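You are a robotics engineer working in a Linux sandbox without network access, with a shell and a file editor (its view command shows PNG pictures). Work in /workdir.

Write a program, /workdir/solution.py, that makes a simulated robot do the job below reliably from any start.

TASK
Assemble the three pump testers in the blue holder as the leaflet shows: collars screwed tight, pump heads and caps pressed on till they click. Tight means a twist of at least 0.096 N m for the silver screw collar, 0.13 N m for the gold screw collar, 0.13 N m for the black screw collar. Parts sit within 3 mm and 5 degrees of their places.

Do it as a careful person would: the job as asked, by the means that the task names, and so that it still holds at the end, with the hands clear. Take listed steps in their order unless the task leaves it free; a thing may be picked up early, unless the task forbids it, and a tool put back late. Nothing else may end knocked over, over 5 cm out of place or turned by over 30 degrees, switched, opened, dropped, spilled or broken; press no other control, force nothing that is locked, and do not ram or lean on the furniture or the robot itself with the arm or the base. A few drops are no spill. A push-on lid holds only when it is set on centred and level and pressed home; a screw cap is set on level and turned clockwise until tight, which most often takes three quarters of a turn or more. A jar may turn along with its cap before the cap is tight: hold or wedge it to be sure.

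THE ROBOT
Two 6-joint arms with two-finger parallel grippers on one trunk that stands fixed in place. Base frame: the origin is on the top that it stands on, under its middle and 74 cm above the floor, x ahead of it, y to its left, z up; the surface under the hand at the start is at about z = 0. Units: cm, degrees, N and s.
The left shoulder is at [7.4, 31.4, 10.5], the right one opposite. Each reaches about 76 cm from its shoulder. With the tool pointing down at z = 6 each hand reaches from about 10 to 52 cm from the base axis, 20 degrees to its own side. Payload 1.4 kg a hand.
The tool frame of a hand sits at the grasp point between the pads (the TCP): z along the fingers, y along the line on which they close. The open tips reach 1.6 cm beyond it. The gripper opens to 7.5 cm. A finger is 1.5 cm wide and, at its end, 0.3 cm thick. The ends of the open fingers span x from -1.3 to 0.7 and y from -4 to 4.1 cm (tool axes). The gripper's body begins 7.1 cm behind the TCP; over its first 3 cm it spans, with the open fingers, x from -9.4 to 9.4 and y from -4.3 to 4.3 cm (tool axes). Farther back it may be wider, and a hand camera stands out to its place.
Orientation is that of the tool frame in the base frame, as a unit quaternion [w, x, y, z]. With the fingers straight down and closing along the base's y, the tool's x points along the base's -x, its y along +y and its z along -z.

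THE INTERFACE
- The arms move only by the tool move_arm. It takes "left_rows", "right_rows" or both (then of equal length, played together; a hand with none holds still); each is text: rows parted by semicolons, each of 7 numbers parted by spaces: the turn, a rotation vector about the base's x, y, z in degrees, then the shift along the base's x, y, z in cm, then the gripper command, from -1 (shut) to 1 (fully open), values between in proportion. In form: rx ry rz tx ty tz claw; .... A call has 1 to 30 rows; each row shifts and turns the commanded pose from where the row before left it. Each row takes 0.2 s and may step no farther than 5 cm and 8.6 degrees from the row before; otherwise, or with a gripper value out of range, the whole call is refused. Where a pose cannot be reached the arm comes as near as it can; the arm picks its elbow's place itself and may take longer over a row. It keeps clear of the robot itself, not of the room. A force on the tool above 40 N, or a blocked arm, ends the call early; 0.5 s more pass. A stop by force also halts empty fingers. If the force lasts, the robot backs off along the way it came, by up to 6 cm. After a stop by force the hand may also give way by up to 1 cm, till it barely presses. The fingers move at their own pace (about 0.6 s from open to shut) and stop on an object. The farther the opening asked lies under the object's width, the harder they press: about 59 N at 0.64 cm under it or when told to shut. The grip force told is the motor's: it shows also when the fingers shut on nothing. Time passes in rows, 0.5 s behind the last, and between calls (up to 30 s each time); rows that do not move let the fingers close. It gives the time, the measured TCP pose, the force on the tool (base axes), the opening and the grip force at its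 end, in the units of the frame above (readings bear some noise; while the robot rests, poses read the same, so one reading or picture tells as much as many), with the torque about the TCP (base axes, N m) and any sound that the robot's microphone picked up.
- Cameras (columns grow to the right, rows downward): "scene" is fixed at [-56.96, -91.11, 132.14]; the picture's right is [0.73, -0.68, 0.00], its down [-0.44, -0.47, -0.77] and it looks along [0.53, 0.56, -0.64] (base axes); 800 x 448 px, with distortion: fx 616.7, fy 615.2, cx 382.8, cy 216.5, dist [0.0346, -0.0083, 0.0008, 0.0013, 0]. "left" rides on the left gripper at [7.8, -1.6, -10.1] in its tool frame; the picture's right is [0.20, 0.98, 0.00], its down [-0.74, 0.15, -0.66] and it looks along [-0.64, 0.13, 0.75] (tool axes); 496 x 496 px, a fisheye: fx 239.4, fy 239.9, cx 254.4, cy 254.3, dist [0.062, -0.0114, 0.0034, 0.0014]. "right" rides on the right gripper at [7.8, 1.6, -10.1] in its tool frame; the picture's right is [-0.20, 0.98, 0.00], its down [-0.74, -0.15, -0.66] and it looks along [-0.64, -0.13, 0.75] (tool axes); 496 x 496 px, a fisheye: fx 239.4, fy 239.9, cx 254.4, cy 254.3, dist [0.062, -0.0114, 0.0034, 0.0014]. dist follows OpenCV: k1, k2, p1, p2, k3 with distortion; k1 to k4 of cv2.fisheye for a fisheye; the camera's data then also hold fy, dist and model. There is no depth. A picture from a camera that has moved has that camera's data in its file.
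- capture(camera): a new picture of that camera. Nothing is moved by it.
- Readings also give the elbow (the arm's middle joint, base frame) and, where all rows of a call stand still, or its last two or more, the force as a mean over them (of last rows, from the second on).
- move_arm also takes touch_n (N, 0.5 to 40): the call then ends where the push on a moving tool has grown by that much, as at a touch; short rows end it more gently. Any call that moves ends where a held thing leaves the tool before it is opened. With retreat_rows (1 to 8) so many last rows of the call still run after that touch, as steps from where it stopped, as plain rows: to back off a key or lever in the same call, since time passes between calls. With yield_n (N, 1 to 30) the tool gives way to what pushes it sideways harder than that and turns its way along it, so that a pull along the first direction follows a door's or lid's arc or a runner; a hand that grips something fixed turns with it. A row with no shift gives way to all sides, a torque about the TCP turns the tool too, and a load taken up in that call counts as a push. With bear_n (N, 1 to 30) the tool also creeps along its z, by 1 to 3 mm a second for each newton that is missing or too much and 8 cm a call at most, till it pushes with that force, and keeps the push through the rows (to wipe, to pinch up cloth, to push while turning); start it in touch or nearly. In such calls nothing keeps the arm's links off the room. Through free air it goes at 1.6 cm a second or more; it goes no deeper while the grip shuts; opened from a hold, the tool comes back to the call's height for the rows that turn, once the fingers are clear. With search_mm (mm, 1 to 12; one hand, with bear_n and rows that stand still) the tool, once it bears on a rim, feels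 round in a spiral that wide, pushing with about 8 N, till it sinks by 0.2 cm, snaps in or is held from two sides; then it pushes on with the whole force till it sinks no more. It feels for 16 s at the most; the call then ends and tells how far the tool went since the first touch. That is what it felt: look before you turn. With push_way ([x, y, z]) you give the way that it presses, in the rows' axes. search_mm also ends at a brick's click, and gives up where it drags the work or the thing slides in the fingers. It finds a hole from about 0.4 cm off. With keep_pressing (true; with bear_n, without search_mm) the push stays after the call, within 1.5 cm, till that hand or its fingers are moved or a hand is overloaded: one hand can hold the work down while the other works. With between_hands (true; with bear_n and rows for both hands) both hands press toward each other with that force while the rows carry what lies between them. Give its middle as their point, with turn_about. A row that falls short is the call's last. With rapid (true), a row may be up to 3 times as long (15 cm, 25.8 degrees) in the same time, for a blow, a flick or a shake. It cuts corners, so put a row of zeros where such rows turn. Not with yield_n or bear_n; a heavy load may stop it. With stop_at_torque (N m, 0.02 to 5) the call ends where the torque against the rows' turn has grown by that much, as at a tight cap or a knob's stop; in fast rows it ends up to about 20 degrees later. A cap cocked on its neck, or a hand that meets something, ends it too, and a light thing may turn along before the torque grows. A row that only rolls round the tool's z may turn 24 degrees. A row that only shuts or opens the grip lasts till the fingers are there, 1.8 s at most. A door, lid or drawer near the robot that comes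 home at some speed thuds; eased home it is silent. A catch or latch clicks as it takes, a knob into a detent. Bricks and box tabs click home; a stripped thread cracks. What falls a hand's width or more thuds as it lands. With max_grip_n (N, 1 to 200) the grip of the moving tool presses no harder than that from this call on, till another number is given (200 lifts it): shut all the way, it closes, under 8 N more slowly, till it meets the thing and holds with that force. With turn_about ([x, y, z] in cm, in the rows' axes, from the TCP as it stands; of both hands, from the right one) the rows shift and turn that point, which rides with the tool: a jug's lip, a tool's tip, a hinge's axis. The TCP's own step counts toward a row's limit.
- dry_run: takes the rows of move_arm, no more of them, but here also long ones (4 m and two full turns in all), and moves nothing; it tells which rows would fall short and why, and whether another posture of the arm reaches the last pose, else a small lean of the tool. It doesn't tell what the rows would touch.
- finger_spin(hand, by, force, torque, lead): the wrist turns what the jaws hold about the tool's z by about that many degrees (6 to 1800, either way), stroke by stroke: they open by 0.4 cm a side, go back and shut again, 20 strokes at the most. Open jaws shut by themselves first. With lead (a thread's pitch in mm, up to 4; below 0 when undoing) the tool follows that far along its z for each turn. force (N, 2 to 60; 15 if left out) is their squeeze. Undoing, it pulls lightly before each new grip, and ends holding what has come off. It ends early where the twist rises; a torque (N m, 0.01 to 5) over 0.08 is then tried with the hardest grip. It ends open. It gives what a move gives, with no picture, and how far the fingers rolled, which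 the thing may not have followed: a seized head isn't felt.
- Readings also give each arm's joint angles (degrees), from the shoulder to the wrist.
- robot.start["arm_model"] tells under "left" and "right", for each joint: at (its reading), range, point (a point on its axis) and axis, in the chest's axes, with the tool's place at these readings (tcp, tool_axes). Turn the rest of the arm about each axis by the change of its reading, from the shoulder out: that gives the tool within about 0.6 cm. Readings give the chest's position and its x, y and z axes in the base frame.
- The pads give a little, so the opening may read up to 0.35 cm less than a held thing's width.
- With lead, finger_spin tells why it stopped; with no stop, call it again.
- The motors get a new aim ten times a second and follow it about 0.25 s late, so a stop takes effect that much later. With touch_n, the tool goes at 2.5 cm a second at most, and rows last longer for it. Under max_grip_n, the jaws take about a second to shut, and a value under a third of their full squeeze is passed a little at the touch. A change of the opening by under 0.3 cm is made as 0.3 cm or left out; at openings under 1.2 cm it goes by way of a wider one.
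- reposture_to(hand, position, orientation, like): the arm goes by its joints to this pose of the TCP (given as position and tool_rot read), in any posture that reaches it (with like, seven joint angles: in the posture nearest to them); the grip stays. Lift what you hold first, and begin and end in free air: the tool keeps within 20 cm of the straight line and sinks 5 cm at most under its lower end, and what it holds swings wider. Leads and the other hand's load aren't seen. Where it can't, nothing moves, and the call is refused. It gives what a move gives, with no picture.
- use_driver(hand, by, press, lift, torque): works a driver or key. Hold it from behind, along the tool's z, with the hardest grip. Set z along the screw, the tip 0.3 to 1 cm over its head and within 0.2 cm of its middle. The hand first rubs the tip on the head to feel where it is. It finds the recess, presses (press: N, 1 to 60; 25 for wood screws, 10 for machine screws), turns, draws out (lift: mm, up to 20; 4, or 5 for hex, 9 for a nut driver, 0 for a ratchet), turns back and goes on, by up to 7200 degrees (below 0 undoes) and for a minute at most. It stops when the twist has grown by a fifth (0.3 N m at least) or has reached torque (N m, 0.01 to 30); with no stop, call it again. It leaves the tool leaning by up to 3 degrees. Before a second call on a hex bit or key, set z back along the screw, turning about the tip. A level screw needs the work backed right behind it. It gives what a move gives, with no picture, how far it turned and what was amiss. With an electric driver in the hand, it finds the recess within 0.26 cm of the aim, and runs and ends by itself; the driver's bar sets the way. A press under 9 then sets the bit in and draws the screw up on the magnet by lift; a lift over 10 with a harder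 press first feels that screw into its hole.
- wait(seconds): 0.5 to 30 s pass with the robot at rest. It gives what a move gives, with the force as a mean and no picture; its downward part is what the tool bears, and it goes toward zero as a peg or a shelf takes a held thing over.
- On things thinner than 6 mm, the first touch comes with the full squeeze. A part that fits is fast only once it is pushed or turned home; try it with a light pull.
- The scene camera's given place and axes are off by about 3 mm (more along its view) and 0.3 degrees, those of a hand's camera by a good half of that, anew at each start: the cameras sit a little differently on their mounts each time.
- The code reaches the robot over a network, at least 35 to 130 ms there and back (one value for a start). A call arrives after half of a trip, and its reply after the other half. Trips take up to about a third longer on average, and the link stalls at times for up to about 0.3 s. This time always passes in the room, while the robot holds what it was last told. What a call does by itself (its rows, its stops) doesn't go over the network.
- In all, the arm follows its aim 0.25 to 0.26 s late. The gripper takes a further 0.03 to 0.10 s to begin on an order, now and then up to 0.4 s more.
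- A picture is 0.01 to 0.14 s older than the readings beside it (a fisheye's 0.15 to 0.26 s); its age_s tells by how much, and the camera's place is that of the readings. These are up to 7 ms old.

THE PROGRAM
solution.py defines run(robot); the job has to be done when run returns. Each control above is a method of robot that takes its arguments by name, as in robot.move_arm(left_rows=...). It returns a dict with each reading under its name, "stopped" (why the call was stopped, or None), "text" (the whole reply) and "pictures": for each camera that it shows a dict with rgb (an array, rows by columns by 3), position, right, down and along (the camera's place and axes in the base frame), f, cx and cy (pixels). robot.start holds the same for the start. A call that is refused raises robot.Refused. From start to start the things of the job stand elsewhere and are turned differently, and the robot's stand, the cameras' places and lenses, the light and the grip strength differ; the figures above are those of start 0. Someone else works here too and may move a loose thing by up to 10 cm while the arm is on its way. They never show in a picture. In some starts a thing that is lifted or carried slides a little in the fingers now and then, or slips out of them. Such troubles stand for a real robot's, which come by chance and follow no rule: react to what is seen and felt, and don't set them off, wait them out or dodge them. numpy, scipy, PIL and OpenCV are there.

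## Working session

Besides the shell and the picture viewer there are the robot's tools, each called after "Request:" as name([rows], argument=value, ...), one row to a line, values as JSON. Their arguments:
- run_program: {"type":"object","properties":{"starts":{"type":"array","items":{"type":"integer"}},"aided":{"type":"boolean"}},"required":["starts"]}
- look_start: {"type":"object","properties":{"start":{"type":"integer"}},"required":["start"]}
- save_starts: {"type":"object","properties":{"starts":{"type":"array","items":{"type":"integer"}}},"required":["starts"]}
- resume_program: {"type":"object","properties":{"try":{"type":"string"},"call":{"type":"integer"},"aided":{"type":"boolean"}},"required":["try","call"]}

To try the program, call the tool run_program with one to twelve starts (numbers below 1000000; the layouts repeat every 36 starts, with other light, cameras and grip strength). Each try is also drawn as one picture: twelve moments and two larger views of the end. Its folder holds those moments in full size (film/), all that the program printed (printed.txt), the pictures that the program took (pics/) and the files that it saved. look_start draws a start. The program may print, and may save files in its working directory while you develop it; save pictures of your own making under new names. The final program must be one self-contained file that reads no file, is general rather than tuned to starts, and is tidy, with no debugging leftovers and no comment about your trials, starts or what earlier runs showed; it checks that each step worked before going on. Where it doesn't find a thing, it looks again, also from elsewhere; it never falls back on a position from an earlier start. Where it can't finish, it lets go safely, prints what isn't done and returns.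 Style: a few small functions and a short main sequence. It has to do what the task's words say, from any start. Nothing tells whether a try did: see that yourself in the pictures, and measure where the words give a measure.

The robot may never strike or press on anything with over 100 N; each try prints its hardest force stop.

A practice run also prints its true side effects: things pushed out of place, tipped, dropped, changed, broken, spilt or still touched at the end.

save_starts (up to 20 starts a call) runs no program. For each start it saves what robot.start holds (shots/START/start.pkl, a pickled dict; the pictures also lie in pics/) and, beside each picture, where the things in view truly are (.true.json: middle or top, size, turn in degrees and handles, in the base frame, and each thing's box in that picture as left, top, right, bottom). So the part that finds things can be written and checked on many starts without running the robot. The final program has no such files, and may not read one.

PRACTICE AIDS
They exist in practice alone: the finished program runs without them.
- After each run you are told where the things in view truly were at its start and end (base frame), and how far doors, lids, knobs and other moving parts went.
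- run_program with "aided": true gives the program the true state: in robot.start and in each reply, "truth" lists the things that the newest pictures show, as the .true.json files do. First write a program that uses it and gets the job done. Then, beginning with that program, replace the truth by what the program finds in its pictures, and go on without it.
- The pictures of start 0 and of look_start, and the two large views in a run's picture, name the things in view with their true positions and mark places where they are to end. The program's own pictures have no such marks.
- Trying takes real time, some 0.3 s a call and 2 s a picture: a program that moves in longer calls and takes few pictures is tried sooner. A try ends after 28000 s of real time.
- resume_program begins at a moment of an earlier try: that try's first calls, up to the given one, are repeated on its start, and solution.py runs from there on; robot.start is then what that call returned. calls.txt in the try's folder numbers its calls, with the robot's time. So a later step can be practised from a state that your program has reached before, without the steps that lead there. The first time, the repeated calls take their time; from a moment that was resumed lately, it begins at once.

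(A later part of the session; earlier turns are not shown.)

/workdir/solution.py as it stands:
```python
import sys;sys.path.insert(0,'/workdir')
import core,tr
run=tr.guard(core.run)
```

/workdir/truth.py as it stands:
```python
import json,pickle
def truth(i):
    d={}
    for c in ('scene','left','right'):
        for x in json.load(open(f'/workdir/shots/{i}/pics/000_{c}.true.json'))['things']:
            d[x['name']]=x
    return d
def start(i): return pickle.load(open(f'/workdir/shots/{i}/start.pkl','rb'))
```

```bash
cd /workdir; sed -n 1,140p src/c_cell.py; cat tr.py
```

```text
# ---------------------------------------------------------------- the work station

@dataclass(frozen=True)
class Tester:
    """Sizes of the parts of one tester, and where its pocket and its pump are."""
    bottle: str
    colour: str
    pump: str
    pocket_y: float
    rack_y: float
    width: float
    height: float
    pump_length: float
    neck: float
    collar: float
    head: float
    twist: float


TESTERS = (Tester("serum", "silver", "short", 8.5, 25, 3.0, 8.2, 9.9, 1.8, 2.45, 1.5, 0.096),
           Tester("foundation", "gold", "medium", 0.0, 37, 3.5, 9.2, 10.9, 2.1, 2.75, 1.65, 0.13),
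           Tester("cleanser", "black", "long", -8.5, 31, 4.2, 10.6, 12.3, 2.4, 3.05, 1.8, 0.13))

# The holder's frame lies on the table under its middle pocket; the pump rack is bolted beside it.
HOLDER_TOP, POCKET_FLOOR, RACK_X, RACK_TOP = 3.2, 0.6, 6.4, 10.7
HOLDER_FACE = (-4.83, 3.61, -13.02, 13.02)
HOLDER_MARKS = np.vstack([outline(rectangle(*HOLDER_FACE, HOLDER_TOP), (14, 40, 14, 40))] + [
    outline(rectangle(-s, s, t.pocket_y - s, t.pocket_y + s, HOLDER_TOP), [7] * 4, -1)
    for t in TESTERS for s in [t.width / 2 + 0.04]])
HOLDER_CORNERS = grid(HOLDER_FACE[:2], HOLDER_FACE[2:], (POCKET_FLOOR, HOLDER_TOP))
LEAN = turn(1, 30 * DEG)
LEAFLET = [Solid(vec(7.6, 0, 13.2), vec(0.3, 21, 15.3), 0, LEAN), box((0, -21, 0), (19.3, 21, 0.4)),
           box((9, -13, 0), (17, 13, 14))]
STATION = [box((-4.87, -13, 0), (3.66, 13, HOLDER_TOP)), box((-4.87, -15.3, 0), (3.66, 15.3, 0.3)),
           box((-3.6, -14.9, 0), (2.4, 14.9, 0.8)), box((4.3, 21.4, 9.5), (8.5, 40.6, RACK_TOP)),
           box((4.4, 21.9, 0), (8.4, 22.8, 10)), box((4.4, 39.2, 0), (8.4, 40.1, 10)),
           box((4.1, 19.7, 0), (8.6, 42.3, 0.3)), box((5.6, 20, 0), (7.2, 42, 0.8)),
           Solid(vec(21.1, 23, 13.2), vec(0.3, 21, 15.3), 0, LEAN.T), box((9.3, 2, 0), (28.6, 44, 0.25))]
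STATION += [Solid(vec(16.2, y, 10), vec(1.8, 0.3, 10.6), 0, turn(1, 0.26)) for y in (10.4, 35.6)]
IRONING_BOARD = [box((-10, 60.5, 0), (28, 120, 14.5)), box((-4, 76, 0), (30, 88, 29))]
LEEWAY = 0.25  # by how much a hold may come closer to things than their rough shapes allow
TABLE_PATCHES = (21, 0, 99), (2, 0, 15), (2, 70, 25), (2, -70, 25)  # near edge, middle and half width


class Cell:
    """What the robot knows: its arms, the holder's pose, the leaflet and the parts."""

    def __init__(self, robot):
        self.robot = robot
        self.arms = [Arm(robot, name) for name in SIDE]
        self.holder, self.leaflet, self.parts, self.views = None, None, [], []
        self.tried = []  # rows (part's name, arm, tool's place, tool's axes) of the holds used so far
        self.leeway = LEEWAY
        self.unknown_height = 11  # how high things whose place is not known may stand on the table

    def frame(self, holder=None):
        x, y, yaw = self.holder if holder is None else holder
        return vec(x, y, 0), turn(2, yaw)

    def furniture(self, arm=None):
        """What stands fixed, but for the arm's own column; a leaflet not found yet counts wherever it may be."""
        solids = ROBOT_SOLIDS + [solid.moved(*self.frame()) for solid in STATION + IRONING_BOARD]
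        solids += [post(*other.shoulder[:2], COLUMN, 0.5 if other is arm else 14) for other in self.arms]
        leaflets = [self.leaflet] if self.leaflet is not None else [vec(34.5, self.holder[1] - y, 0) for y in (20, 29)]
        return solids + [solid.moved(*self.frame(leaflet)) for leaflet in leaflets for solid in LEAFLET]

    def solids(self, arm, without=()):
        """All that an arm has to keep clear of; the other arm counts as parked."""
        other = self.arms[arm is self.arms[0]]
        centres, radii = arm_balls(other.shoulder, parked(other.side)[None], vec(-1, 0, -6, 11)[None])
        balls = [post(*c[:2], r, c[2] + r, c[2] - r) for c, r in zip(centres[0, ::2], radii[::2])]
        unknown = [box((x, y - w, 0), (70, y + w, self.unknown_height)) for x, y, w in TABLE_PATCHES if self.unknown_height]
        return self.furniture(arm) + unknown + self.part_solids([arm.part, *without]) + balls

    def part_solids(self, without=()):
        return [solid for part in self.parts if part.p is not None and part not in without for solid in part.solids()]

    def go(self, arm, p, R):
        """Parks the other arm and takes this one to a pose."""
        self.park(self.arms[arm is self.arms[0]])
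        arm.travel(p, R, self.solids(arm))

    def park(self, arm):
        if not arm.is_parked:
            arm.travel(*forward(arm.shoulder, parked(arm.side)), self.solids(arm))


def top_view(view, image, xs, ys, z):
    """An image as seen from above on the level plane z; rows go with x and columns with y."""
    return sample(image, view.project(np.stack(np.broadcast_arrays(xs[:, None], ys, z), -1)))


def find_holder(cell):
    """Leans the arms back, which lifts them off the table, and looks round for the holder's blue top."""
    xs, ys = np.arange(10, 50, 0.25), np.arange(-55, 55, 0.25)
    blue = np.zeros((len(xs), len(ys)), np.float32)
    for arm in cell.arms:
        arm.swing(arm.aim - vec(0, 28, 0, 0, 0, 0) * DEG)
    for bearing in (-40, -10, 20):
        for arm in cell.arms:
            arm.swing(vec(bearing * arm.side, -42, 120, 55, 90, 0) * DEG)
            view = arm.look()
            blue = np.maximum(blue, top_view(view, np.float32(blueness(view.rgb) > 0.08), xs, ys, 2.6))
        cover = cv2.blur(blue, (104, 36))
        i, j = np.unravel_index(cv2.GaussianBlur(cover, (0, 0), 3).argmax(), cover.shape)
        if cover[i, j] > 0.6:
            cell.holder = vec(xs[i] + 0.6, ys[j], 0)
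            break
    for arm in cell.arms:
        arm.swing(parked(arm.side))
    if cell.holder is None:
        raise Hopeless("the blue holder is not to be seen")


def in_camera(marks, R, t):
    return (marks - np.array([t, np.zeros(3), np.zeros(3)])) @ R


def nudged(view, x):
    return view.R @ exp(x[:3]), view.t + x[3:]


def fit_blue_patch(cell, view, sigma):
    """Nudges a view's pose till the holder's outline covers the blue patch in the picture."""
    p, R = cell.frame()
    _, labels, stats, middles = cv2.connectedComponentsWithStats(np.uint8(cv2.blur(blueness(view.rgb), (3, 3)) > 0.1))
    if len(stats) < 2:
        return np.zeros(6)
    best = 1 + np.argmax(stats[1:, 4] / (1 + (norm(middles[1:] - view.project(p + 3 * UP)) / 50) ** 2))
    border = max(cv2.findContours(np.uint8(labels == best), cv2.RETR_EXTERNAL, cv2.CHAIN_APPROX_NONE)[0], key=len)
    rays = view.rays(border[::4, 0])

    def outside(x):
        Rc, t = nudged(view, x)
        corners = unit((HOLDER_CORNERS @ R.T + p - t) @ Rc)
        hull = corners[cv2.convexHull(np.float32(corners[:, :2] / corners[:, 2:]), returnPoints=False)[:, 0]]
        sides = unit(np.cross(hull, np.roll(hull, 1, 0)))
        return 120 * (rays @ (sides.T * np.sign(sides @ corners.mean(0)))).min(1)
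"""dev tracing of core"""
import sys,time,pickle,copy,traceback,io
import numpy as np, core, dv, aid
from core import *
np.set_printoptions(linewidth=200,suppress=True,precision=2)
G=dict(cell=None,robot=None,shots=[],out=None)
def P(*a):
    r=G['robot']
    if G['out'] is None: G['out']=open('trace.txt','w')
    print(f'[{r.n} {r.clock:.0f}]',*a,file=G['out'],flush=True)
def B(*a):
    P(*a); print(f'[{G["robot"].n} {G["robot"].clock:.0f}]',*a,flush=True)
def caller(k=2): return sys._getframe(k).f_code.co_name
def off():
    T=G['robot'].truth; c=G['cell']
    if 'off' not in G and 'short dip tube pump' in T and c.leaflet is not None: G['off']=aid.true_holder(T)-c.holder*vec(1,1,0)
    return G.get('off',np.zeros(3))
def terr(part,R=None):
    x=G['robot'].truth.get(aid.name(part))
    if not x or part.p is None: return ''
    d=np.array(x['centre'])-off()-part.middle
    s=f'T-B {d}'
    if R is not None: s+=f' (along {d@unit(np.cross(UP,R[:,1])):.2f} across {d@R[:,1]:.2f})'
    return s+f' tilt {x["tilt"]}/{np.degrees(np.arccos(np.clip(part.R[2,2],-1,1))):.0f}'+(' OLD' if x['n']<G['robot'].n-1 else '')
def wrap(owner,name,after=None,before=None):
    if 'db' in sys.modules: return
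    f=getattr(owner,name)
    def g(*a,**k):
        c=caller()
        if before: before(c,*a,**k)
        r=f(*a,**k)
        if after: after(c,r,*a,**k)
        return r
    setattr(owner,name,g)
def light(cell):
    c=copy.copy(cell); c.views=[]; b=io.BytesIO(); dv.P(b).dump(c); return b.getvalue()
def a_look(c,v,arm):
    v.n=G['robot'].n
    G['shots'].append(dict(n=v.n,caller=c,cell=light(G['cell']),arm=arm.name,view={k:x for k,x in v.__dict__.items() if k not in('rgb','arm')},truth=copy.deepcopy(G['robot'].truth),off=off(),part=G.get('part')))
    P('look',c,arm.name)
wrap(Arm,'look',a_look)
FIT=core.fit
def a_fit(c,r,part,view,ranges,steps,hiding=()):
    if c in('orient',) or not hasattr(view,'n'): return
    R=view.arm.pose()[1]; d=r[0].middle-part.middle
    P(f'  fit {c} {part} score {r[1]:.2f} paint {paint_fit(r[0],view):.2f} moved {d} rot {log(r[0].R@part.R.T)/DEG}',terr(r[0],R))
wrap(core,'fit',a_fit)
wrap(core,'orient',lambda c,r,cell,part,views:part.kind in('bottle','cap') and P(f'  orient {part} {part.sureness:.1f}'))
wrap(Arm,'settle',lambda c,r,arm,p,R,*a:P(f'   settle {c} {p} miss {arm.miss(p,R)[:3]} rot {arm.miss(p,R)[3:]/DEG} lines {G.pop("lines",0)} bias {arm.bias/DEG}'))
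def a_line(c,r,arm,p,R,pace=0,force=0,*a,**k):
    if c=='settle': G['lines']=G.get('lines',0)+1
    elif c!='lower': P(f'   line {c} {p} f {force} miss {arm.miss(p,R)[:3]} rot {arm.miss(p,R)[3:]/DEG} F {arm.force} w {arm.width}',arm.reply.get('heard',''))
wrap(Arm,'line',a_line)
wrap(Arm,'push',lambda c,r,arm,p,R,force:P(f'   push {c} f {force} at {arm.pose()[0]} miss {arm.miss(p,R)[:3]} rot {arm.miss(p,R)[3:]/DEG} F {arm.force} w {arm.width}',arm.reply.get('heard','')))
wrap(Arm,'travel',lambda c,r,arm,p,R,s:P(f'   travel {arm.name} {p} miss {arm.miss(p,R)[:3]} q {arm.motors/DEG}'))
wrap(Arm,'grip',lambda c,r,arm,*a:P(f'   grip {c} {a} w {arm.width} f {arm.reply[arm.name+"_finger_force"]}'))
def a_orbit(c,r,arm,axis,p,R,a,b,force=0,**o):
    T=turn(2,b); m=arm.miss(axis+T@(p-axis),T@R)
    P(f'    orbit {b/DEG:.0f} lag {(arm.aim-arm.motors-arm.bias)[5]*10:.2f} Mz {arm.moment[2]:.2f} miss {m[:3]} rot {m[3:]/DEG} F {arm.force} w {arm.width}')
wrap(Arm,'orbit',a_orbit)
def a_seen(c,r,cell,view,part):
    e=core.fit_holder(cell,view,np.repeat([0.3*DEG,0.2],3))[1]
    R=view.arm.pose()[1]; L=np.array([unit(np.cross(UP,R[:,1])),R[:,1],UP]); extra=''
    if 0:
        b=[x for x in cell.parts if x.kind=='bottle' and x.tester is part.tester][0]; b=b.placed(r.p-part.p,np.eye(3))
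        f,sc=FIT(b,view,[sideways(0.4*L[0]),sideways(0.4*L[1])],(9,9),cell.furniture()+[s for x in cell.parts if x.tester is part.tester and x.kind==part.kind for s in x.solids()])
        extra=f'bottlefit {L@(f.p-b.p)} {sc:.2f}'
    G['as_seen']=r
    P(f'  as_seen {c} shift {L@(r.p-part.p)} edges {len(e)}',extra)
wrap(core,'as_seen',a_seen)
def b_pick(c,cell,part,m):
    G['part']=cell.parts.index(part); G['hops']=0; G['t']=G['robot'].clock
    n=G['robot'].n; dv.save(dict(cell=light(cell),n=n,truth=G['robot'].truth,off=off()),f'ck_{n}.pkl'); save()
    P(f'PICK {part} {m.arm.name} at {part.middle} grasp {part.grasps().index(m.grasp)} pitch {m.pitch/DEG:.0f} spin {m.spin/DEG:.0f} score {m.score:.2f}','RELAY '+str(m.goal.middle) if m.goal.on_table else '',terr(part))
wrap(core,'pick',before=b_pick)
def rel(arm):
    part=arm.part; x=G['robot'].truth.get(aid.name(part))
    if not x: return ''
    R=arm.pose()[1]; L=np.array([unit(np.cross(UP,R[:,1])),R[:,1],UP])
    return f'TRUE {L@(np.array(x["centre"])-off()-part.seated(G["cell"]).middle)} tilt {x["tilt"]}'+(' OLD' if x['n']<G['robot'].n-1 else '')
def off_of(arm,goal):
    R=arm.pose()[1]; d=arm.part.p-goal.p
    return np.array([unit(np.cross(UP,R[:,1])),R[:,1],UP])@d
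def a_peck(c,r,arm,goal,gate,drop):
    d=off_of(arm,goal); ok=d[2]<gate-drop/2; G['hops']+=not ok
    P(f'  PECK {goal} gate {gate:.2f} -> {d[2]-gate:.2f} {ok} at {off_of(arm,G["seen"])[:2]}',rel(arm))
wrap(core,'peck',a_peck)
wrap(core,'feel_in',before=lambda c,cell,arm,goal,*a:G.update(seen=goal))
def a_gauge(c,r,cell,arm,goal):
    G['e']=(r.p-G['as_seen'].p)[2]; P(f'  GAUGE {goal} e {G["e"]:.2f}',rel(arm))
wrap(core,'gauge',a_gauge)
wrap(core,'stack_lean',lambda c,r,cell,view,goal,seen:P('  lean',hand_axes(view.arm,goal)@r/DEG))
wrap(Arm,'regain',before=lambda c,arm:arm.adrift and P('   REGAIN',c,(arm.aim-arm.motors-arm.bias)/DEG))
wrap(core,'press',before=lambda c,arm,part:P('  PRESS strength',arm.strength(arm.joints()[None],arm.hand())))
def a_insert(c,r,cell,arm,goal):
    G['sum']=G.get('sum',[])+['!']*(not r)
    P(f'  INSERTED {goal} {r} {arm.name} e {G.pop("e",0):.2f} at {off_of(arm,G["as_seen"])} hops {G["hops"]}',rel(arm))
wrap(core,'goes_in',a_insert)
wrap(core,"lower",lambda c,r,arm,goal,floor,*a:P(f'   lower {c} -> {r:.2f} at {off_of(arm,goal)} F {arm.force}',rel(arm)))
wrap(core,'measure_hold',lambda c,r,cell,arm,part,b:P(f'  HOLD {part} held {arm.held.p}',terr(part,arm.pose()[1])))
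wrap(core,'has_slid',lambda c,r,*a:r and P('  SLID'))
def a_seat(c,r,cell,arm,part):
    P(f'DONE {part} hops {G["hops"]} time {G["robot"].clock-G["t"]:.0f}',terr(part))
    G.setdefault('sum',[]).append(f'{part.tester.bottle[0]}{part.kind[:2]}{G["hops"]}')
wrap(core,'seat',a_seat)
wrap(core,'search',before=lambda c,cell,part:P('SEARCH',part),after=lambda c,r,cell,part:P('FOUND',part,part.middle,terr(part)))
def a_explore(c,r,cell):
    P('holder',cell.holder,'off',off(),'leaflet',cell.leaflet,len(cell.views))
    for p in cell.parts: P('  ',p,None if p.p is None else p.middle,terr(p),'%.1f'%p.sureness)
wrap(core,'explore',a_explore)
wrap(Cell,'__init__',lambda c,r,cell,robot:G.update(cell=cell))
class Abort(Exception): pass
def cprint(*a):
    B(*a); G['troubles']=G.get('troubles',0)+a[0].startswith('Trying')
    if G['troubles']>G.get('most',6) or G['robot'].clock>2600: raise Abort
if 'db' not in sys.modules: core.print=cprint
def save(): pickle.dump(G['shots'],open('shots.pkl','wb'))
def guard(f):
    def run(robot):
        robot=G['robot']=dv.Spy(robot); robot.say=P; t=time.process_time()
        try: f(robot)
        except Abort: B('DEV ABORT')
        except Exception: traceback.print_exc(file=sys.stdout)
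        finally: dv.dump(robot); save(); B(*G.get('sum',[]),'cpu %.0f'%(time.process_time()-t))
    return run
def unlight(b,robot=None):
    class U(pickle.Unpickler):
        def persistent_load(s,i): return robot
    return U(io.BytesIO(b)).load()
def resume(path,robot):
    d=dv.load(path); robot.n=d['n']; robot.truth=d['truth']; G['off']=d['off']; G['cell']=unlight(d['cell'],robot); return G['cell']
```

```bash
cd /workdir; cat runs/033_start62/printed.txt | head -30; grep -n "PICK\|Trying\|DONE" runs/033_start62/trace.txt | cut -c1-220 | tail -22
```

```text
[890 1597] Trying again: the fingers are held up on their way to the serum head.
[894 1642] Trying again: the left arm was stopped on its way: None.
[897 1677] Trying again: the left arm was stopped on its way: None.
[900 1713] Trying again: the left arm was stopped on its way: None.
[924 1822] Trying again: the serum head is not where it was.
[947 1903] Trying again: the right arm was stopped on its way: None.
[951 1948] Trying again: the left arm was stopped on its way: None.
[951 1948] DEV ABORT
[951 1948] sbo0 cbo0 ! fbo12 spu0 fpu0 cpu0 fco3 cco0 sco4 fhe0 che0 cpu 451
636:[687 1207] DONE cleanser collar hops 0 time 210 T-B [-0.02 -0.    0.  ] tilt 0/0
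637:[687 1207] PICK serum collar left at [ 34.   -15.65   0.9 ] grasp 0 pitch 25 spin 262 score 0.87  T-B [-0.04  0.05  0.  ] tilt 0/0
756:[808 1418] DONE serum collar hops 4 time 211 T-B [0.02 0.   0.  ] tilt 0/0
757:[808 1418] PICK foundation head left at [14.5 46.6  0.8] grasp 0 pitch 15 spin 0 score 0.99  T-B [ 0.06 -0.1   0.  ] tilt 0/0
795:[844 1482] DONE foundation head hops 0 time 64 T-B [0. 0. 0.] tilt 0/0
796:[844 1482] PICK cleanser head left at [22.25 40.85  0.8 ] grasp 0 pitch 15 spin 0 score 0.99  T-B [0.01 0.05 0.  ] tilt 0/0
836:[884 1553] DONE cleanser head hops 0 time 71 T-B [-0.02 -0.    0.  ] tilt 0/0
837:[884 1553] PICK serum head right at [10.5  24.35  0.8 ] grasp 2 pitch 50 spin 135 score 0.12 RELAY [31.4  -6.45  0.8 ] T-B [ 0.16 -0.55  0.  ] tilt 0/0
846:[890 1597] Trying again: the fingers are held up on their way to the serum head.
849:[892 1602] PICK serum head left at [10.08 24.14  0.8 ] grasp 0 pitch -25 spin 0 score 0.15  T-B [ 0.58 -0.35  0.  ] tilt 0/0
852:[894 1642] Trying again: the left arm was stopped on its way: None.
855:[896 1646] PICK serum head left at [10.08 24.14  0.8 ] grasp 0 pitch -25 spin 0 score 0.09  T-B [ 0.58 -0.35  0.  ] tilt 0/0
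857:[897 1677] Trying again: the left arm was stopped on its way: None.
861:[899 1682] PICK serum head left at [10.08 24.14  0.8 ] grasp 0 pitch -25 spin 0 score 0.06  T-B [ 0.58 -0.35  0.  ] tilt 0/0
863:[900 1713] Trying again: the left arm was stopped on its way: None.
867:[902 1716] PICK foundation cap left at [19.5  20.6   1.59] grasp 0 pitch -90 spin 180 score 0.08 RELAY [23.24 50.25  1.59] T-B [0.06 0.1  0.01] tilt 90/90
888:[920 1780] PICK serum head right at [10.08 24.14  0.8 ] grasp 1 pitch -40 spin 322 score 0.09 RELAY [28.55 -8.72  0.8 ] T-B [ 0.58 -0.35  0.  ] tilt 0/0
893:[924 1822] Trying again: the serum head is not where it was.
911:[945 1862] PICK serum head right at [10.75 23.85  0.8 ] grasp 2 pitch 45 spin 105 score 0.13 RELAY [16.57 11.    0.8 ] T-B [-0.09 -0.05  0.  ] tilt 0/0
914:[947 1903] Trying again: the right arm was stopped on its way: None.
917:[949 1908] PICK serum head left at [10.75 23.85  0.8 ] grasp 2 pitch -20 spin 22 score 0.11 RELAY [ 31.38 -10.21   0.8 ] T-B [-0.09 -0.05  0.  ] tilt 0/0
920:[951 1948] Trying again: the left arm was stopped on its way: None.
```

```bash
cd /workdir; cat runs/033_start84/printed.txt | head -30; grep -n "PICK\|Trying" runs/033_start84/trace.txt | cut -c1-220 | tail -14
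```

```text
[960 1669] Trying again: the serum cap does not click.
[1026 1787] Trying again: the foundation cap does not click.
[1055 1855] Trying again: the fingers are held up on their way to the cleanser cap.
[1064 1891] Trying again: the fingers are held up on their way to the cleanser cap.
[1067 1910] Trying again: the right arm was stopped on its way: None.
[1075 1943] Trying again: the fingers are held up on their way to the cleanser cap.
[1079 1974] Trying again: the right arm was stopped on its way: None.
[1079 1974] DEV ABORT
[1079 1974] sbo0 fbo6 cbo0 spu0 fpu0 cpu6 sco5 fco0 cco0 she0 che0 fhe0 sca0 fca0 cpu 154
932:[963 1675] PICK serum cap right at [31.83 -3.72 10.45] grasp 0 pitch 15 spin 75 score 1.00  T-B [-0.    0.    0.15] tilt 0/0
955:[981 1703] PICK foundation cap left at [13.25  5.28  1.59] grasp 0 pitch 75 spin 15 score 0.51  T-B [0.08 0.   0.01] tilt 90/90
1002:[1026 1787] Trying again: the foundation cap does not click.
1006:[1029 1793] PICK foundation cap right at [ 31.83 -12.22  11.45] grasp 0 pitch 15 spin 0 score 1.00  T-B [0.   0.   0.05] tilt 0/0
1031:[1049 1826] PICK cleanser cap left at [ 13.5  -23.47   1.74] grasp 0 pitch -50 spin 195 score 0.24 RELAY [24.79 21.17  2.5 ] T-B [0.13 0.25 0.06] tilt 90/90
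1040:[1055 1855] Trying again: the fingers are held up on their way to the cleanser cap.
1043:[1057 1859] PICK cleanser cap right at [ 13.5  -23.91   1.74] grasp 0 pitch 80 spin 15 score 0.25  T-B [0.13 0.69 0.06] tilt 90/90
1052:[1064 1891] Trying again: the fingers are held up on their way to the cleanser cap.
1055:[1066 1895] PICK cleanser cap right at [ 13.48 -23.29   1.74] grasp 0 pitch 105 spin 15 score 0.17 RELAY [ 19.62 -32.79   1.74] T-B [0.15 0.06 0.06] tilt 90/90
1057:[1067 1910] Trying again: the right arm was stopped on its way: None.
1060:[1069 1914] PICK cleanser cap left at [ 13.48 -23.29   1.74] grasp 0 pitch -40 spin 195 score 0.16 RELAY [23.33 23.38  2.5 ] T-B [0.15 0.06 0.06] tilt 90/90
1069:[1075 1943] Trying again: the fingers are held up on their way to the cleanser cap.
1072:[1077 1948] PICK cleanser cap right at [ 13.65 -24.04   1.74] grasp 0 pitch 65 spin 15 score 0.18  T-B [-0.02  0.81  0.06] tilt 90/90
1075:[1079 1974] Trying again: the right arm was stopped on its way: None.
```

```bash
cd /workdir; sed -n 837,921p runs/033_start62/trace.txt | cut -c1-230 | grep -v "look \|orient"
```

```text
[884 1553] PICK serum head right at [10.5  24.35  0.8 ] grasp 2 pitch 50 spin 135 score 0.12 RELAY [31.4  -6.45  0.8 ] T-B [ 0.16 -0.55  0.  ] tilt 0/0
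[885 1587]    travel left [19.46 47.53 21.7 ] miss [-0.53  0.03  0.11] q [ 54.71 -41.2  118.71  51.4   92.1   -2.2 ]
[886 1594]    travel right [11.08 23.95  6.01] miss [-0.38  0.61 -0.34] q [ 71.57  51.71  50.6   57.8   41.01 -46.2 ]
[888 1595]   fit locate serum head score 0.36 paint 0.35 moved [-0.42 -0.2   0.  ] rot [0. 0. 0.] T-B [ 0.58 -0.35  0.  ] (along 0.65 across -0.17) tilt 0/0
[889 1596]   !! right hand out of reach, approached as far as the arm can: row 2 (row 2: the arm would meet the robot's body; short by 1.8 cm and 3.0 degrees) | stopped: None
[889 1596]    settle approach [10.66 23.75  6.01] miss [-0.76  0.18 -0.3 ] rot [-0.74  0.83  0.99] lines 1 bias [0. 0. 0. 0. 0. 0.]
[890 1597]   !! right hand out of reach, approached as far as the arm can: row 1 (row 1: the arm would meet the robot's body; short by 0.6 cm and 0.0 degrees) | stopped: None
[890 1597]    settle approach [10.66 23.75  2.01] miss [-0.76  0.18 -4.29] rot [-0.72  0.83  0.99] lines 1 bias [0. 0. 0. 0. 0. 0.]
[890 1597] Trying again: the fingers are held up on their way to the serum head.
[891 1599]    line lift [11.4  23.56 10.8 ] f 0 miss [0.13 0.31 0.48] rot [ 0.58 -0.48  0.21] F [2.  2.6 1.4] w 2.73 
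[891 1599]    REGAIN lift [ 0.03  1.05 -3.06  1.59  0.19 -0.4 ]
[892 1602] PICK serum head left at [10.08 24.14  0.8 ] grasp 0 pitch -25 spin 0 score 0.15  T-B [ 0.58 -0.35  0.  ] tilt 0/0
[893 1638]    travel right [ 17.35 -47.53  22.14] miss [ 0.06 -0.1  -0.41] q [-55.27 -42.21 118.59  57.1   89.38   0.11]
[894 1642]   !! left hand out of reach, approached as far as the arm can: row 13 (row 13: the arm would meet the robot's body; short by 0.4 cm and 1.0 degrees) | stopped: None
[894 1642] Trying again: the left arm was stopped on its way: None.
[895 1644]    line lift [11.66 24.33 10.17] f 0 miss [-0.09 -0.18  0.54] rot [0.16 0.21 0.33] F [-1.4  0.1 -1.5] w 2.85 
[895 1644]    REGAIN lift [-0.58 -0.19 -1.02  1.35  0.25 -0.89]
[896 1646] PICK serum head left at [10.08 24.14  0.8 ] grasp 0 pitch -25 spin 0 score 0.09  T-B [ 0.58 -0.35  0.  ] tilt 0/0
[897 1677]   !! left hand out of reach, approached as far as the arm can: row 2 (row 2: the arm would meet the robot's body; short by 1.4 cm and 2.0 degrees) | stopped: None
[897 1677] Trying again: the left arm was stopped on its way: None.
[898 1679]   !! left hand out of reach, approached as far as the arm can: row 6 (row 6: joint 4 at its end (1 is at the shoulder); short by 0.3 cm and 0.0 degrees) | stopped: None
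[898 1679]    line lift [11.23 24.06 11.84] f 0 miss [-0.1  -0.01  0.03] rot [-0.51  0.01 -0.24] F [ 0.1  1.2 -1.5] w 2.85 
[898 1679]    REGAIN lift [-0.32  0.32 -0.49  0.41 -0.45 -0.13]
[899 1682] PICK serum head left at [10.08 24.14  0.8 ] grasp 0 pitch -25 spin 0 score 0.06  T-B [ 0.58 -0.35  0.  ] tilt 0/0
[900 1713]   !! left hand out of reach, approached as far as the arm can: row 3 (row 3: the arm would meet the robot's body; short by 1.1 cm and 2.0 degrees) | stopped: None
[900 1713] Trying again: the left arm was stopped on its way: None.
[901 1714]   !! left hand out of reach, approached as far as the arm can: row 1 (row 1: the arm would meet the robot's body; short by 0.4 cm and 2.0 degrees) | stopped: None
[901 1714]    line lift [11.32 23.83 11.47] f 0 miss [0.02 0.03 4.5 ] rot [ 0.07 -0.04  0.07] F [-0.4  0.9  1.8] w 2.85 
[901 1714]    REGAIN lift [ 0.46  0.5   0.84 -1.07  0.3   0.5 ]
[902 1716] PICK foundation cap left at [19.5  20.6   1.59] grasp 0 pitch -90 spin 180 score 0.08 RELAY [23.24 50.25  1.59] T-B [0.06 0.1  0.01] tilt 90/90
[903 1751]    travel left [20.34 21.3   6.5 ] miss [ 0.27 -0.02 -0.18] q [-48.12 -26.19 137.    65.79  92.42  88.4 ]
[905 1752]   fit locate foundation cap score 0.48 paint 0.76 moved [-0.02  0.28  0.  ] rot [ 0.  -0.   0.7] T-B [ 0.07 -0.18  0.01] (along -0.06 across 0.18) tilt 90/90
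[906 1755]    settle approach [20.32 21.59  6.5 ] miss [ 0.01 -0.1  -0.04] rot [-0.04 -0.27 -0.29] lines 1 bias [-0.46 -0.07  0.15 -0.29 -0.17 -0.17]
[907 1758]    settle approach [20.32 21.59  2.5 ] miss [0.09 0.02 0.02] rot [-0.06 -0.14  0.19] lines 1 bias [-0.34 -0.08  0.13 -0.34 -0.21 -0.15]
[908 1761]    grip pick (0, 15) w 3.08 f 10.8
[910 1762]   fit measure_hold foundation cap score 0.41 paint 0.69 moved [-0.11 -0.03  0.  ] rot [0. 0. 0.] T-B [ 0.2  -0.17  0.  ] (along 0.04 across 0.25) tilt 90/90
[910 1762]   HOLD foundation cap held [-3.54 -0.05  0.87] T-B [ 0.15 -0.21 -0.01] (along -0.02 across 0.25) tilt 90/90
[911 1764]    line lift [20.23 21.54  6.48] f 0 miss [-0.12  0.02  0.01] rot [ 0.03 -0.21  0.39] F [0.7 0.2 0.8] w 3.08 
[912 1768]    travel left [22.41 50.87  6.47] miss [ 0.13  0.25 -0.02] q [ 44.5    0.21 117.3   58.49  91.3   76.3 ]
[914 1769]   fit has_slid foundation cap score 0.41 paint 0.78 moved [-0.01 -0.01  0.09] rot [ 1.05  1.52 -0.01] T-B [-0.18  0.17  0.08] (along 0.24 across 0.04) tilt 91/88
[914 1769]   fit has_slid foundation cap score 0.41 paint 0.76 moved [-0.    0.    0.05] rot [-4.39 -6.35  0.05] T-B [-0.18  0.16  0.11] (along 0.24 across 0.03) tilt 91/97
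[915 1772]    settle set_down [22.41 50.87  3.07] miss [-0.01  0.03 -0.08] rot [ 0.12 -0.01 -0.05] lines 1 bias [-0.33 -0.07  0.32 -0.62 -0.29 -0.1 ]
[917 1776]    lower set_down -> -0.08 at [-0.01  0.08 -0.08] F [-0.8 -1.5  1.7] TRUE [24.41 22.52 -9.7 ] tilt 91
[918 1777]    push release f 0 at [22.5  50.89  2.42] miss [-0.04  0.05 -0.04] rot [-0.01  0.03  0.12] F [ 0.4 -0.7 -0.2] w 3.08 
[919 1778]    grip release (4.28,) w 4.28 f 0.0
[920 1780]    line lift [22.48 50.91  6.42] f 0 miss [-0.14 -0.1   0.25] rot [-0.15  0.13  0.48] F [-2.9 -2.6 -1.6] w 4.28 
[920 1780] PICK serum head right at [10.08 24.14  0.8 ] grasp 1 pitch -40 spin 322 score 0.09 RELAY [28.55 -8.72  0.8 ] T-B [ 0.58 -0.35  0.  ] tilt 0/0
[921 1814]    travel left [19.46 47.53 21.7 ] miss [-0.18  0.15  0.12] q [ 55.71 -41.67 118.74  52.    92.9   -1.3 ]
[922 1821]    travel right [10.63 23.91  6.12] miss [-0.35  0.07 -0.87] q [ 68.03  59.31  42.69  76.68  48.   110.9 ]
[924 1822]   fit locate serum head score 0.02 paint 0.32 moved [-1.63 -1.54  0.  ] rot [0. 0. 0.] T-B [2.21 1.19 0.  ] (along -1.05 across 2.23) tilt 0/0
[924 1822] Trying again: the serum head is not where it was.
[925 1824]    line lift [10.97 23.84  9.78] f 0 miss [-0.23 -0.   -0.6 ] rot [-0.21  0.65 -0.6 ] F [ 0.6 -0.1  1. ] w 2.73 
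[925 1824]    REGAIN lift [ 0.15 -2.05  5.65 -3.8  -0.51  1.  ]
[926 1826] SEARCH serum head
[927 1833]    travel right [ 17.35 -47.53  22.14] miss [-0.15 -0.13 -0.4 ] q [-55.38 -41.4  118.01  57.52  88.89   1.1 ]
[928 1837]    travel left [16.39 17.04 14.22] miss [-0.07  0.18  0.25] q [-44.1  -24.   118.51  77.71  87.1  -65.8 ]
[931 1840]    travel left [ 7.48 14.12 16.71] miss [-0.2   0.41  0.35] q [-87.32 -25.21 113.23  81.73  77.72 -70.4 ]
[934 1845]    travel left [15.21 41.34 14.13] miss [-0.26 -0.26  0.02] q [ 42.67 -27.2  120.09  81.69  95.63  72.4 ]
[937 1849]    travel left [22.   23.56 13.61] miss [0.4  0.   0.26] q [ -7.5  -14.92 116.09  79.12  95.9  -44.1 ]
[940 1854]    travel left [ 7.23 44.18 14.84] miss [ 0.04 -0.57  0.02] q [104.52 -22.2  116.39  80.89  92.98 -52.1 ]
[943 1861]    travel left [22.87  2.69 16.14] miss [-0.34  0.27 -0.17] q [-50.6   10.23  83.81  80.19  92.6  -80.9 ]
[945 1862] FOUND serum head [10.75 23.85  0.8 ] T-B [-0.09 -0.05  0.  ] tilt 0/0
[945 1862] PICK serum head right at [10.75 23.85  0.8 ] grasp 2 pitch 45 spin 105 score 0.13 RELAY [16.57 11.    0.8 ] T-B [-0.09 -0.05  0.  ] tilt 0/0
[946 1897]    travel left [19.46 47.53 21.7 ] miss [-0.14  0.34 -0.39] q [ 55.48 -41.71 117.59  52.99  92.51  -2.6 ]
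[947 1903]   !! right hand out of reach, approached as far as the arm can: row 29 (row 29: the arm would meet the robot's body; short by 0.5 cm and 0.0 degrees) | stopped: None
[947 1903] Trying again: the right arm was stopped on its way: None.
[948 1906]    line lift [11.58 23.14 12.2 ] f 0 miss [0.09 0.19 0.43] rot [ 0.6   0.06 -0.05] F [-1.2 -5.7 -2.5] w 2.73 
[948 1906]    REGAIN lift [-0.11 -0.04 -0.58 -0.   -0.2   0.1 ]
[949 1908] PICK serum head left at [10.75 23.85  0.8 ] grasp 2 pitch -20 spin 22 score 0.11 RELAY [ 31.38 -10.21   0.8 ] T-B [-0.09 -0.05  0.  ] tilt 0/0
[950 1945]    travel right [ 17.35 -47.53  22.14] miss [-0.61  0.13 -0.7 ] q [-54.03 -41.71 118.4   55.81  89.93   1.19]
[951 1948]   !! left hand out of reach, approached as far as the arm can: row 12 (row 12: the arm would meet the robot's body; short by 1.1 cm and 3.0 degrees) | stopped: None
[951 1948] Trying again: the left arm was stopped on its way: None.
[951 1948] DEV ABORT
```

```bash
cd /workdir; sed -n 1031,1076p runs/033_start84/trace.txt | cut -c1-230 | grep -v "look \|orient"; ls runs/033_start84; sed -n 1,60p dv.py
```

```text
[1049 1826] PICK cleanser cap left at [ 13.5  -23.47   1.74] grasp 0 pitch -50 spin 195 score 0.24 RELAY [24.79 21.17  2.5 ] T-B [0.13 0.25 0.06] tilt 90/90
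[1050 1843]    travel right [ 18.34 -47.61  21.87] miss [ 0.17 -0.13  0.01] q [-55.21 -42.09 119.51  56.4   88.7    1.4 ]
[1051 1850]    travel left [ 13.53 -21.78   6.41] miss [-0.41 -0.38 -0.06] q [-76.3   30.59  85.8   24.61 104.9   -3.5 ]
[1053 1851]   fit locate cleanser cap score 0.46 paint 0.44 moved [ 0.   -0.44  0.  ] rot [ 0.    0.   -1.17] T-B [0.13 0.69 0.06] (along 0.68 across 0.17) tilt 90/90
[1054 1854]    settle approach [ 13.57 -22.23   6.41] miss [-0.03  0.15  0.39] rot [-0.18  0.51  0.41] lines 1 bias [ 0.04 -1.    0.99 -0.9  -0.24  0.23]
[1055 1855]   !! left hand out of reach, approached as far as the arm can: row 2 (row 2: the arm would meet the robot's body; short by 0.8 cm and 1.0 degrees) | stopped: None
[1055 1855]    settle approach [ 13.57 -22.23   2.41] miss [-0.05  0.23 -2.89] rot [0.17 0.25 0.22] lines 1 bias [ 0.04 -1.    0.99 -0.9  -0.24  0.23]
[1055 1855] Trying again: the fingers are held up on their way to the cleanser cap.
[1056 1857]    line lift [ 13.62 -22.45   9.8 ] f 0 miss [-0.2   0.2  -0.11] rot [ 0.6   0.5  -0.09] F [ 1.3 -3.3  0.3] w 4.64 
[1056 1857]    REGAIN lift [-0.06  0.05 -0.09  0.68  0.29 -0.2 ]
[1057 1859] PICK cleanser cap right at [ 13.5  -23.91   1.74] grasp 0 pitch 80 spin 15 score 0.25  T-B [0.13 0.69 0.06] tilt 90/90
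[1058 1878]    travel left [18.46 47.61 21.09] miss [ 0.05 -0.09 -0.7 ] q [ 54.22 -43.01 120.37  54.58  87.18  -2.1 ]
[1059 1884]    travel right [ 13.65 -22.64   6.6 ] miss [-0.8  -0.1   0.06] q [ 50.59 -12.29 133.32  74.99  84.71 -41.7 ]
[1061 1885]   fit locate cleanser cap score 0.72 paint 0.83 moved [-0.02  0.62  0.  ] rot [-0.    0.    1.87] T-B [0.15 0.06 0.06] (along -0.06 across -0.13) tilt 90/90
[1063 1890]    settle approach [ 13.59 -22.01   6.6 ] miss [-0.12  0.08 -0.17] rot [-0.23 -0.61  1.19] lines 2 bias [ 1.   -0.06  0.6  -0.06 -0.22  0.43]
[1064 1891]   !! right hand out of reach, approached as far as the arm can: row 1 (row 1: the arm would meet the robot's body; short by 0.9 cm and 0.0 degrees) | stopped: None
[1064 1891]    settle approach [ 13.59 -22.01   2.6 ] miss [-0.11  0.07 -4.16] rot [-0.21 -0.72  1.22] lines 1 bias [ 1.   -0.06  0.6  -0.06 -0.22  0.43]
[1064 1891] Trying again: the fingers are held up on their way to the cleanser cap.
[1065 1892]    line lift [ 13.71 -22.09  10.7 ] f 0 miss [-0.17  0.    0.05] rot [-0.2  -0.16  0.68] F [-1.1  1.3 -0.3] w 4.7 
[1065 1892]    REGAIN lift [ 0.92 -0.23  0.1   0.17  0.17  0.31]
[1066 1895] PICK cleanser cap right at [ 13.48 -23.29   1.74] grasp 0 pitch 105 spin 15 score 0.17 RELAY [ 19.62 -32.79   1.74] T-B [0.15 0.06 0.06] tilt 90/90
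[1067 1910]   !! right hand out of reach, approached as far as the arm can: row 4 (row 4: the arm would meet the robot's body; short by 0.4 cm and 1.0 degrees) | stopped: None
[1067 1910] Trying again: the right arm was stopped on its way: None.
[1068 1912]    line lift [ 13.86 -22.43  11.48] f 0 miss [0.17 0.08 0.22] rot [-0.18 -0.5   0.35] F [-0.4 -0.1 -2. ] w 4.7 
[1068 1912]    REGAIN lift [ 0.5   0.13 -0.68  0.16  0.41  0.2 ]
[1069 1914] PICK cleanser cap left at [ 13.48 -23.29   1.74] grasp 0 pitch -40 spin 195 score 0.16 RELAY [23.33 23.38  2.5 ] T-B [0.15 0.06 0.06] tilt 90/90
[1070 1932]    travel right [ 18.34 -47.61  21.87] miss [ 0.02 -0.26  0.55] q [-55.09 -41.69 120.11  56.39  87.99   0.5 ]
[1071 1939]    travel left [ 13.45 -21.49   6.3 ] miss [ 0.03 -0.09 -0.8 ] q [-76.52  23.63 101.12   5.11 104.81  -7.6 ]
[1073 1940]   fit locate cleanser cap score 0.45 paint 0.25 moved [ 0.17 -0.75  0.  ] rot [ 0.   0.  -0.7] T-B [-0.02  0.81  0.06] (along 0.81 across 0.03) tilt 90/90
[1074 1942]    settle approach [ 13.65 -22.24   6.3 ] miss [ 0.03  0.17 -0.03] rot [-0.03  0.31 -0.16] lines 1 bias [ 0.22 -0.24  0.47 -0.19  0.49  0.01]
[1075 1943]   !! left hand out of reach, approached as far as the arm can: row 2 (row 2: the arm would meet the robot's body; short by 1.0 cm and 2.0 degrees) | stopped: None
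[1075 1943]    settle approach [ 13.65 -22.24   2.3 ] miss [ 0.12  0.23 -3.36] rot [ 0.49  0.08 -0.05] lines 1 bias [ 0.22 -0.24  0.47 -0.19  0.49  0.01]
[1075 1943] Trying again: the fingers are held up on their way to the cleanser cap.
[1076 1946]    line lift [ 13.53 -22.47  10.16] f 0 miss [ 0.05 -0.35  0.41] rot [-0.23 -0.04  0.19] F [-0.5  2.8 -2.2] w 4.64 
[1076 1946]    REGAIN lift [-0.08  0.36 -1.32  0.66 -0.2  -0.2 ]
[1077 1948] PICK cleanser cap right at [ 13.65 -24.04   1.74] grasp 0 pitch 65 spin 15 score 0.18  T-B [-0.02  0.81  0.06] tilt 90/90
[1078 1969]    travel left [18.46 47.61 21.09] miss [-0.1  -0.16 -0.76] q [ 54.78 -42.82 120.28  54.3   88.22  -1.9 ]
[1079 1974]   !! right hand out of reach, approached as far as the arm can: row 23 (row 23: the arm would meet the robot's body; short by 0.4 cm and 4.0 degrees) | stopped: None
[1079 1974] Trying again: the right arm was stopped on its way: None.
[1079 1974] DEV ABORT
calls.txt
ck_1029.pkl
ck_1049.pkl
ck_1057.pkl
ck_1066.pkl
ck_1069.pkl
ck_1077.pkl
ck_138.pkl
ck_213.pkl
ck_255.pkl
ck_301.pkl
ck_344.pkl
ck_427.pkl
ck_567.pkl
ck_674.pkl
ck_778.pkl
ck_816.pkl
ck_853.pkl
ck_890.pkl
ck_95.pkl
ck_963.pkl
ck_981.pkl
film
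film.png
log.pkl
pics
printed.txt
shots.pkl
solution.py
trace.txt
"""dev helpers: spy on the robot, checkpoints"""
import pickle, io, time, os, numpy as np
class Spy:
    def __init__(s, robot):
        s.robot=robot; s.start=robot.start; s.Refused=robot.Refused; s.n=0; s.log=[]; s.truth={}; s.clock=0; s.say=print
        s.note(robot.start)
    def note(s,r):
        t=r.get('truth')
        if t:
            for x in (t['things'] if isinstance(t,dict) else t): s.truth[x['name']]=dict(x,n=s.n)
        if 'clock' in r: s.clock=r['clock']
    def __getattr__(s,name):
        if name.startswith('__'): raise AttributeError(name)
        f=getattr(s.robot,name)
        def call(**k):
            r=f(**k); s.n+=1; s.note(r)
            s.log.append(dict(n=s.n,name=name,args=k,r={a:b for a,b in r.items() if a!='pictures'}))
            if name!='capture':
                odd=[l for l in r['text'].split('\n') if l.strip() and not l.startswith(('left_','right_','chest','clock')) and 'joints allow' not in l and not l.startswith('stops so far')]
                if odd or r['stopped']: s.say('  !!','|'.join(odd),'| stopped:',r['stopped'])
            return r
        return call
class P(pickle.Pickler):
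    def persistent_id(s,o): return 'robot' if isinstance(o,Spy) else None
    def reducer_override(s,o):
        if isinstance(o,np.ndarray) and o.dtype==np.float32 and o.ndim==3 and o.shape[2]==3 and o.shape[0]>400:
            import cv2
            return unpng,(cv2.imencode('.png',o.astype(np.uint8))[1].tobytes(),)
        return NotImplemented
def unpng(b):
    import cv2
    return cv2.imdecode(np.frombuffer(b,np.uint8),1).astype(np.float32)
def save(obj,path):
    with open(path,'wb') as f: P(f).dump(obj)
def load(path,robot=None):
    class U(pickle.Unpickler):
        def persistent_load(s,i): return robot
    with open(path,'rb') as f: return U(f).load()
def checkpoint(cell,name,**extra):
    r=cell.robot
    save(dict(cell=cell,n=r.n,truth=r.truth,**extra),f'ck_{name}.pkl')
    print(f'CHECKPOINT {name} call {r.n} clock {r.clock}',flush=True)
def restore(path,robot):
    d=load(path,robot); robot.n=d['n']; robot.truth=d['truth']; return d
def dump(robot): pickle.dump(robot.log,open('log.pkl','wb'))
```

```bash
cd /workdir; grep -l dry_run *.py runs/*/solution.py; ls -la p*.py p*.pkl xp.py; cat xp.py | head -70
```

```text
runs/003_start0/solution.py
runs/026_start8/solution.py
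-rw-r--r-- 1 agent agent    1920 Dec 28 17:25 p1.py
-rw-r--r-- 1 agent agent   12721 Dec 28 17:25 p1_030_start62.pkl
-rw-r--r-- 1 agent agent   13693 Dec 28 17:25 p1_031_start52.pkl
-rw-r--r-- 1 agent agent    1284 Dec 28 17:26 p2.py
-rw-r--r-- 1 agent agent    1388 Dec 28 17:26 p3.py
-rw-r--r-- 1 agent agent  687419 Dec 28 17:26 p3_030_start62.pkl
-rw-r--r-- 1 agent agent  749177 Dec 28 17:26 p3_031_start52.pkl
-rw-r--r-- 1 agent agent    1088 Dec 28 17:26 p4.py
-rw-r--r-- 1 agent agent    1986 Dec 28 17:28 p5.py
-rw-r--r-- 1 agent agent    1289 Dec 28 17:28 p6.py
-rw-r--r-- 1 agent agent    6972 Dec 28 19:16 pa1.py
-rw-r--r-- 1 agent agent    5041 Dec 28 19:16 pa2.py
-rw-r--r-- 1 agent agent    1521 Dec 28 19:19 pa3.py
-rw-r--r-- 1 agent agent    1365 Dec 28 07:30 plotl.py
-rw-r--r-- 1 agent agent 1227396 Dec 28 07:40 poses.pkl
-rw-r--r-- 1 agent agent 1259535 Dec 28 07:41 poses2.pkl
-rw-r--r-- 1 agent agent    4056 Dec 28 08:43 xp.py
from core import *
import dv,aid,traceback,sys
from truth import truth
np.set_printoptions(linewidth=200,suppress=True,precision=2)
def show(arm,tag,p=None,R=None):
    P,Q=arm.pose(); r=arm.reply
    print(f'{tag} [{arm.robot.n}] p',P,*(('err',P-p,'rot',log(Q@R.T)/DEG) if p is not None else ()),'aim-m',forward(arm.nominal,arm.aim)[0]-forward(arm.nominal,arm.motors)[0],'F',arm.force,'M',arm.moment,'w',arm.width,r[arm.name+'_finger_force'],flush=True)
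def snap(cell,arm,tag,part=None):
    v=arm.look(); cell.shots.append((tag,cell.robot.n,v))
    x=cell.robot.truth.get(aid.name(part)) if part else None
    print('   snap',tag,cell.robot.n,*((x['centre'],x['yaw'],x['tilt'],x['foot_top_z'],'old' if x['n']!=cell.robot.n else '') if x else ()),flush=True)
    return v
def carried(arm,part,hold):
    p,R=arm.pose(); return p+R@hold[0],R@hold[1]
def xpick(cell,part,move,force,rise):
    arm=move.arm; cell.take_turn(arm)
    p,R=tool_pose(part,(part.p,part.R),move.spin,move.pitch)
    arm.opening=part.hold_width+1.6
    top=max(s[2] for s in part.sections())-part.hold_height+0.7+1 if part.kind!='cap' else 4
    arm.travel(p+UP*top,R,cell.solids(arm)); show(arm,'hover',p+UP*top,R)
    arm.settle(p+UP*top,R); show(arm,'settled',p+UP*top,R); snap(cell,arm,f'{part} over',part)
    arm.line(p+UP*0.3,R); show(arm,'down',p+UP*.3,R)
    arm.settle(p,R); show(arm,'settled',p,R); snap(cell,arm,f'{part} at',part)
    arm.grip(0,force); show(arm,'gripped',p,R); snap(cell,arm,f'{part} gripped',part)
    P,Q=arm.pose(); t=(part.p-P)@Q; t[1]=0; hold=(t,Q.T@part.R)
    b=part.balls(); arm.load=np.c_[b[:,:3]@hold[1].T+hold[0],b[:,3]]; arm.tip=hold[0]
    arm.line(P+UP*rise,Q); show(arm,'lifted',P+UP*rise,Q); snap(cell,arm,f'{part} lifted',part)
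    slipped(cell,arm,part,hold)
    part.p=None
    return hold
def slipped(cell,arm,part,hold):
    x=cell.robot.truth[aid.name(part)]; p,R=carried(arm,part,hold); S=np.array(part.sections()); mid=p+R[:,2]*(S[:,1].min()+S[:,2].max())/2
    d=x['centre']-mid; print('   believed',mid,'truth-believed',d)
    if x['n']==cell.robot.n and abs(d[2])>0.35:
        hold[0][:]+=d@arm.pose()[1]; arm.load[:,:3]+=d@arm.pose()[1]; print('   SLIP'); return True
def goal_pose(part,move,hold):
    R=move.goal[1]@attitude(move.goal_spin,move.pitch)
    return move.goal[0]-R@hold[0],R
def xhover(cell,part,move,hold,up):
    arm=move.arm; p,R=goal_pose(part,move,hold)
    arm.travel(p+UP*(up+0.6),R,cell.solids(arm)); show(arm,'hover',p+UP*(up+.6),R)
    for _ in range(2):
        arm.settle(p+UP*up,R); show(arm,'settled',p+UP*up,R); snap(cell,arm,f'{part} hover',part)
        if not slipped(cell,arm,part,hold): break
        p,R=goal_pose(part,move,hold)
    return p,R
def steps(arm,p,R,zs,free):
    for z in zs:
        m=arm.step(p+UP*z,R,z>free); show(arm,f'z{z:.2f} tipmiss {m}',p+UP*z,R)
def upgrade(cell,robot):
    cell.robot=robot
    for a in cell.arms:
        a.robot=robot; a.upright=getattr(a,'upright',None)
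        if not hasattr(a,'bias'): a.bias,a.friction,a.doubt,a.tip=np.zeros(6),FRICTION.copy(),np.ones(6),np.zeros(3)
def xrelease(cell,part,move,up=4):
    arm=move.arm; arm.grip(part.hold_width+1.6); arm.load=np.zeros((0,4)); arm.tip=np.zeros(3); show(arm,'released'); part.p,part.R=move.goal
    arm.shift(UP*up); show(arm,'up'); snap(cell,arm,f'{part} done',part)
def guard(f):
    def run(robot):
        robot=dv.Spy(robot)
        try: f(robot)
        except Exception: traceback.print_exc(file=sys.stdout)
        finally: dv.dump(robot)
    return run
def follow(arm,ps,Rs,force=0,pace=1.5,rest=0,**o):
    q=arm.to_motors(inverse(arm.shoulder,np.array(ps),np.array(Rs)))
    dq=np.diff(np.vstack([arm.motors,q]),axis=0) if len(q)<2 else np.gradient(q,axis=0)
    aims=q+arm.bias+np.tanh(dq/(0.05*DEG))*arm.friction+[arm.bearing(a,force) for a in q]
    return arm.play(np.clip(aims,LOWEST,HIGHEST),pace,rest,**o)
def arc(arm,axis,p,R,a0,a1,force=0,**o):
```

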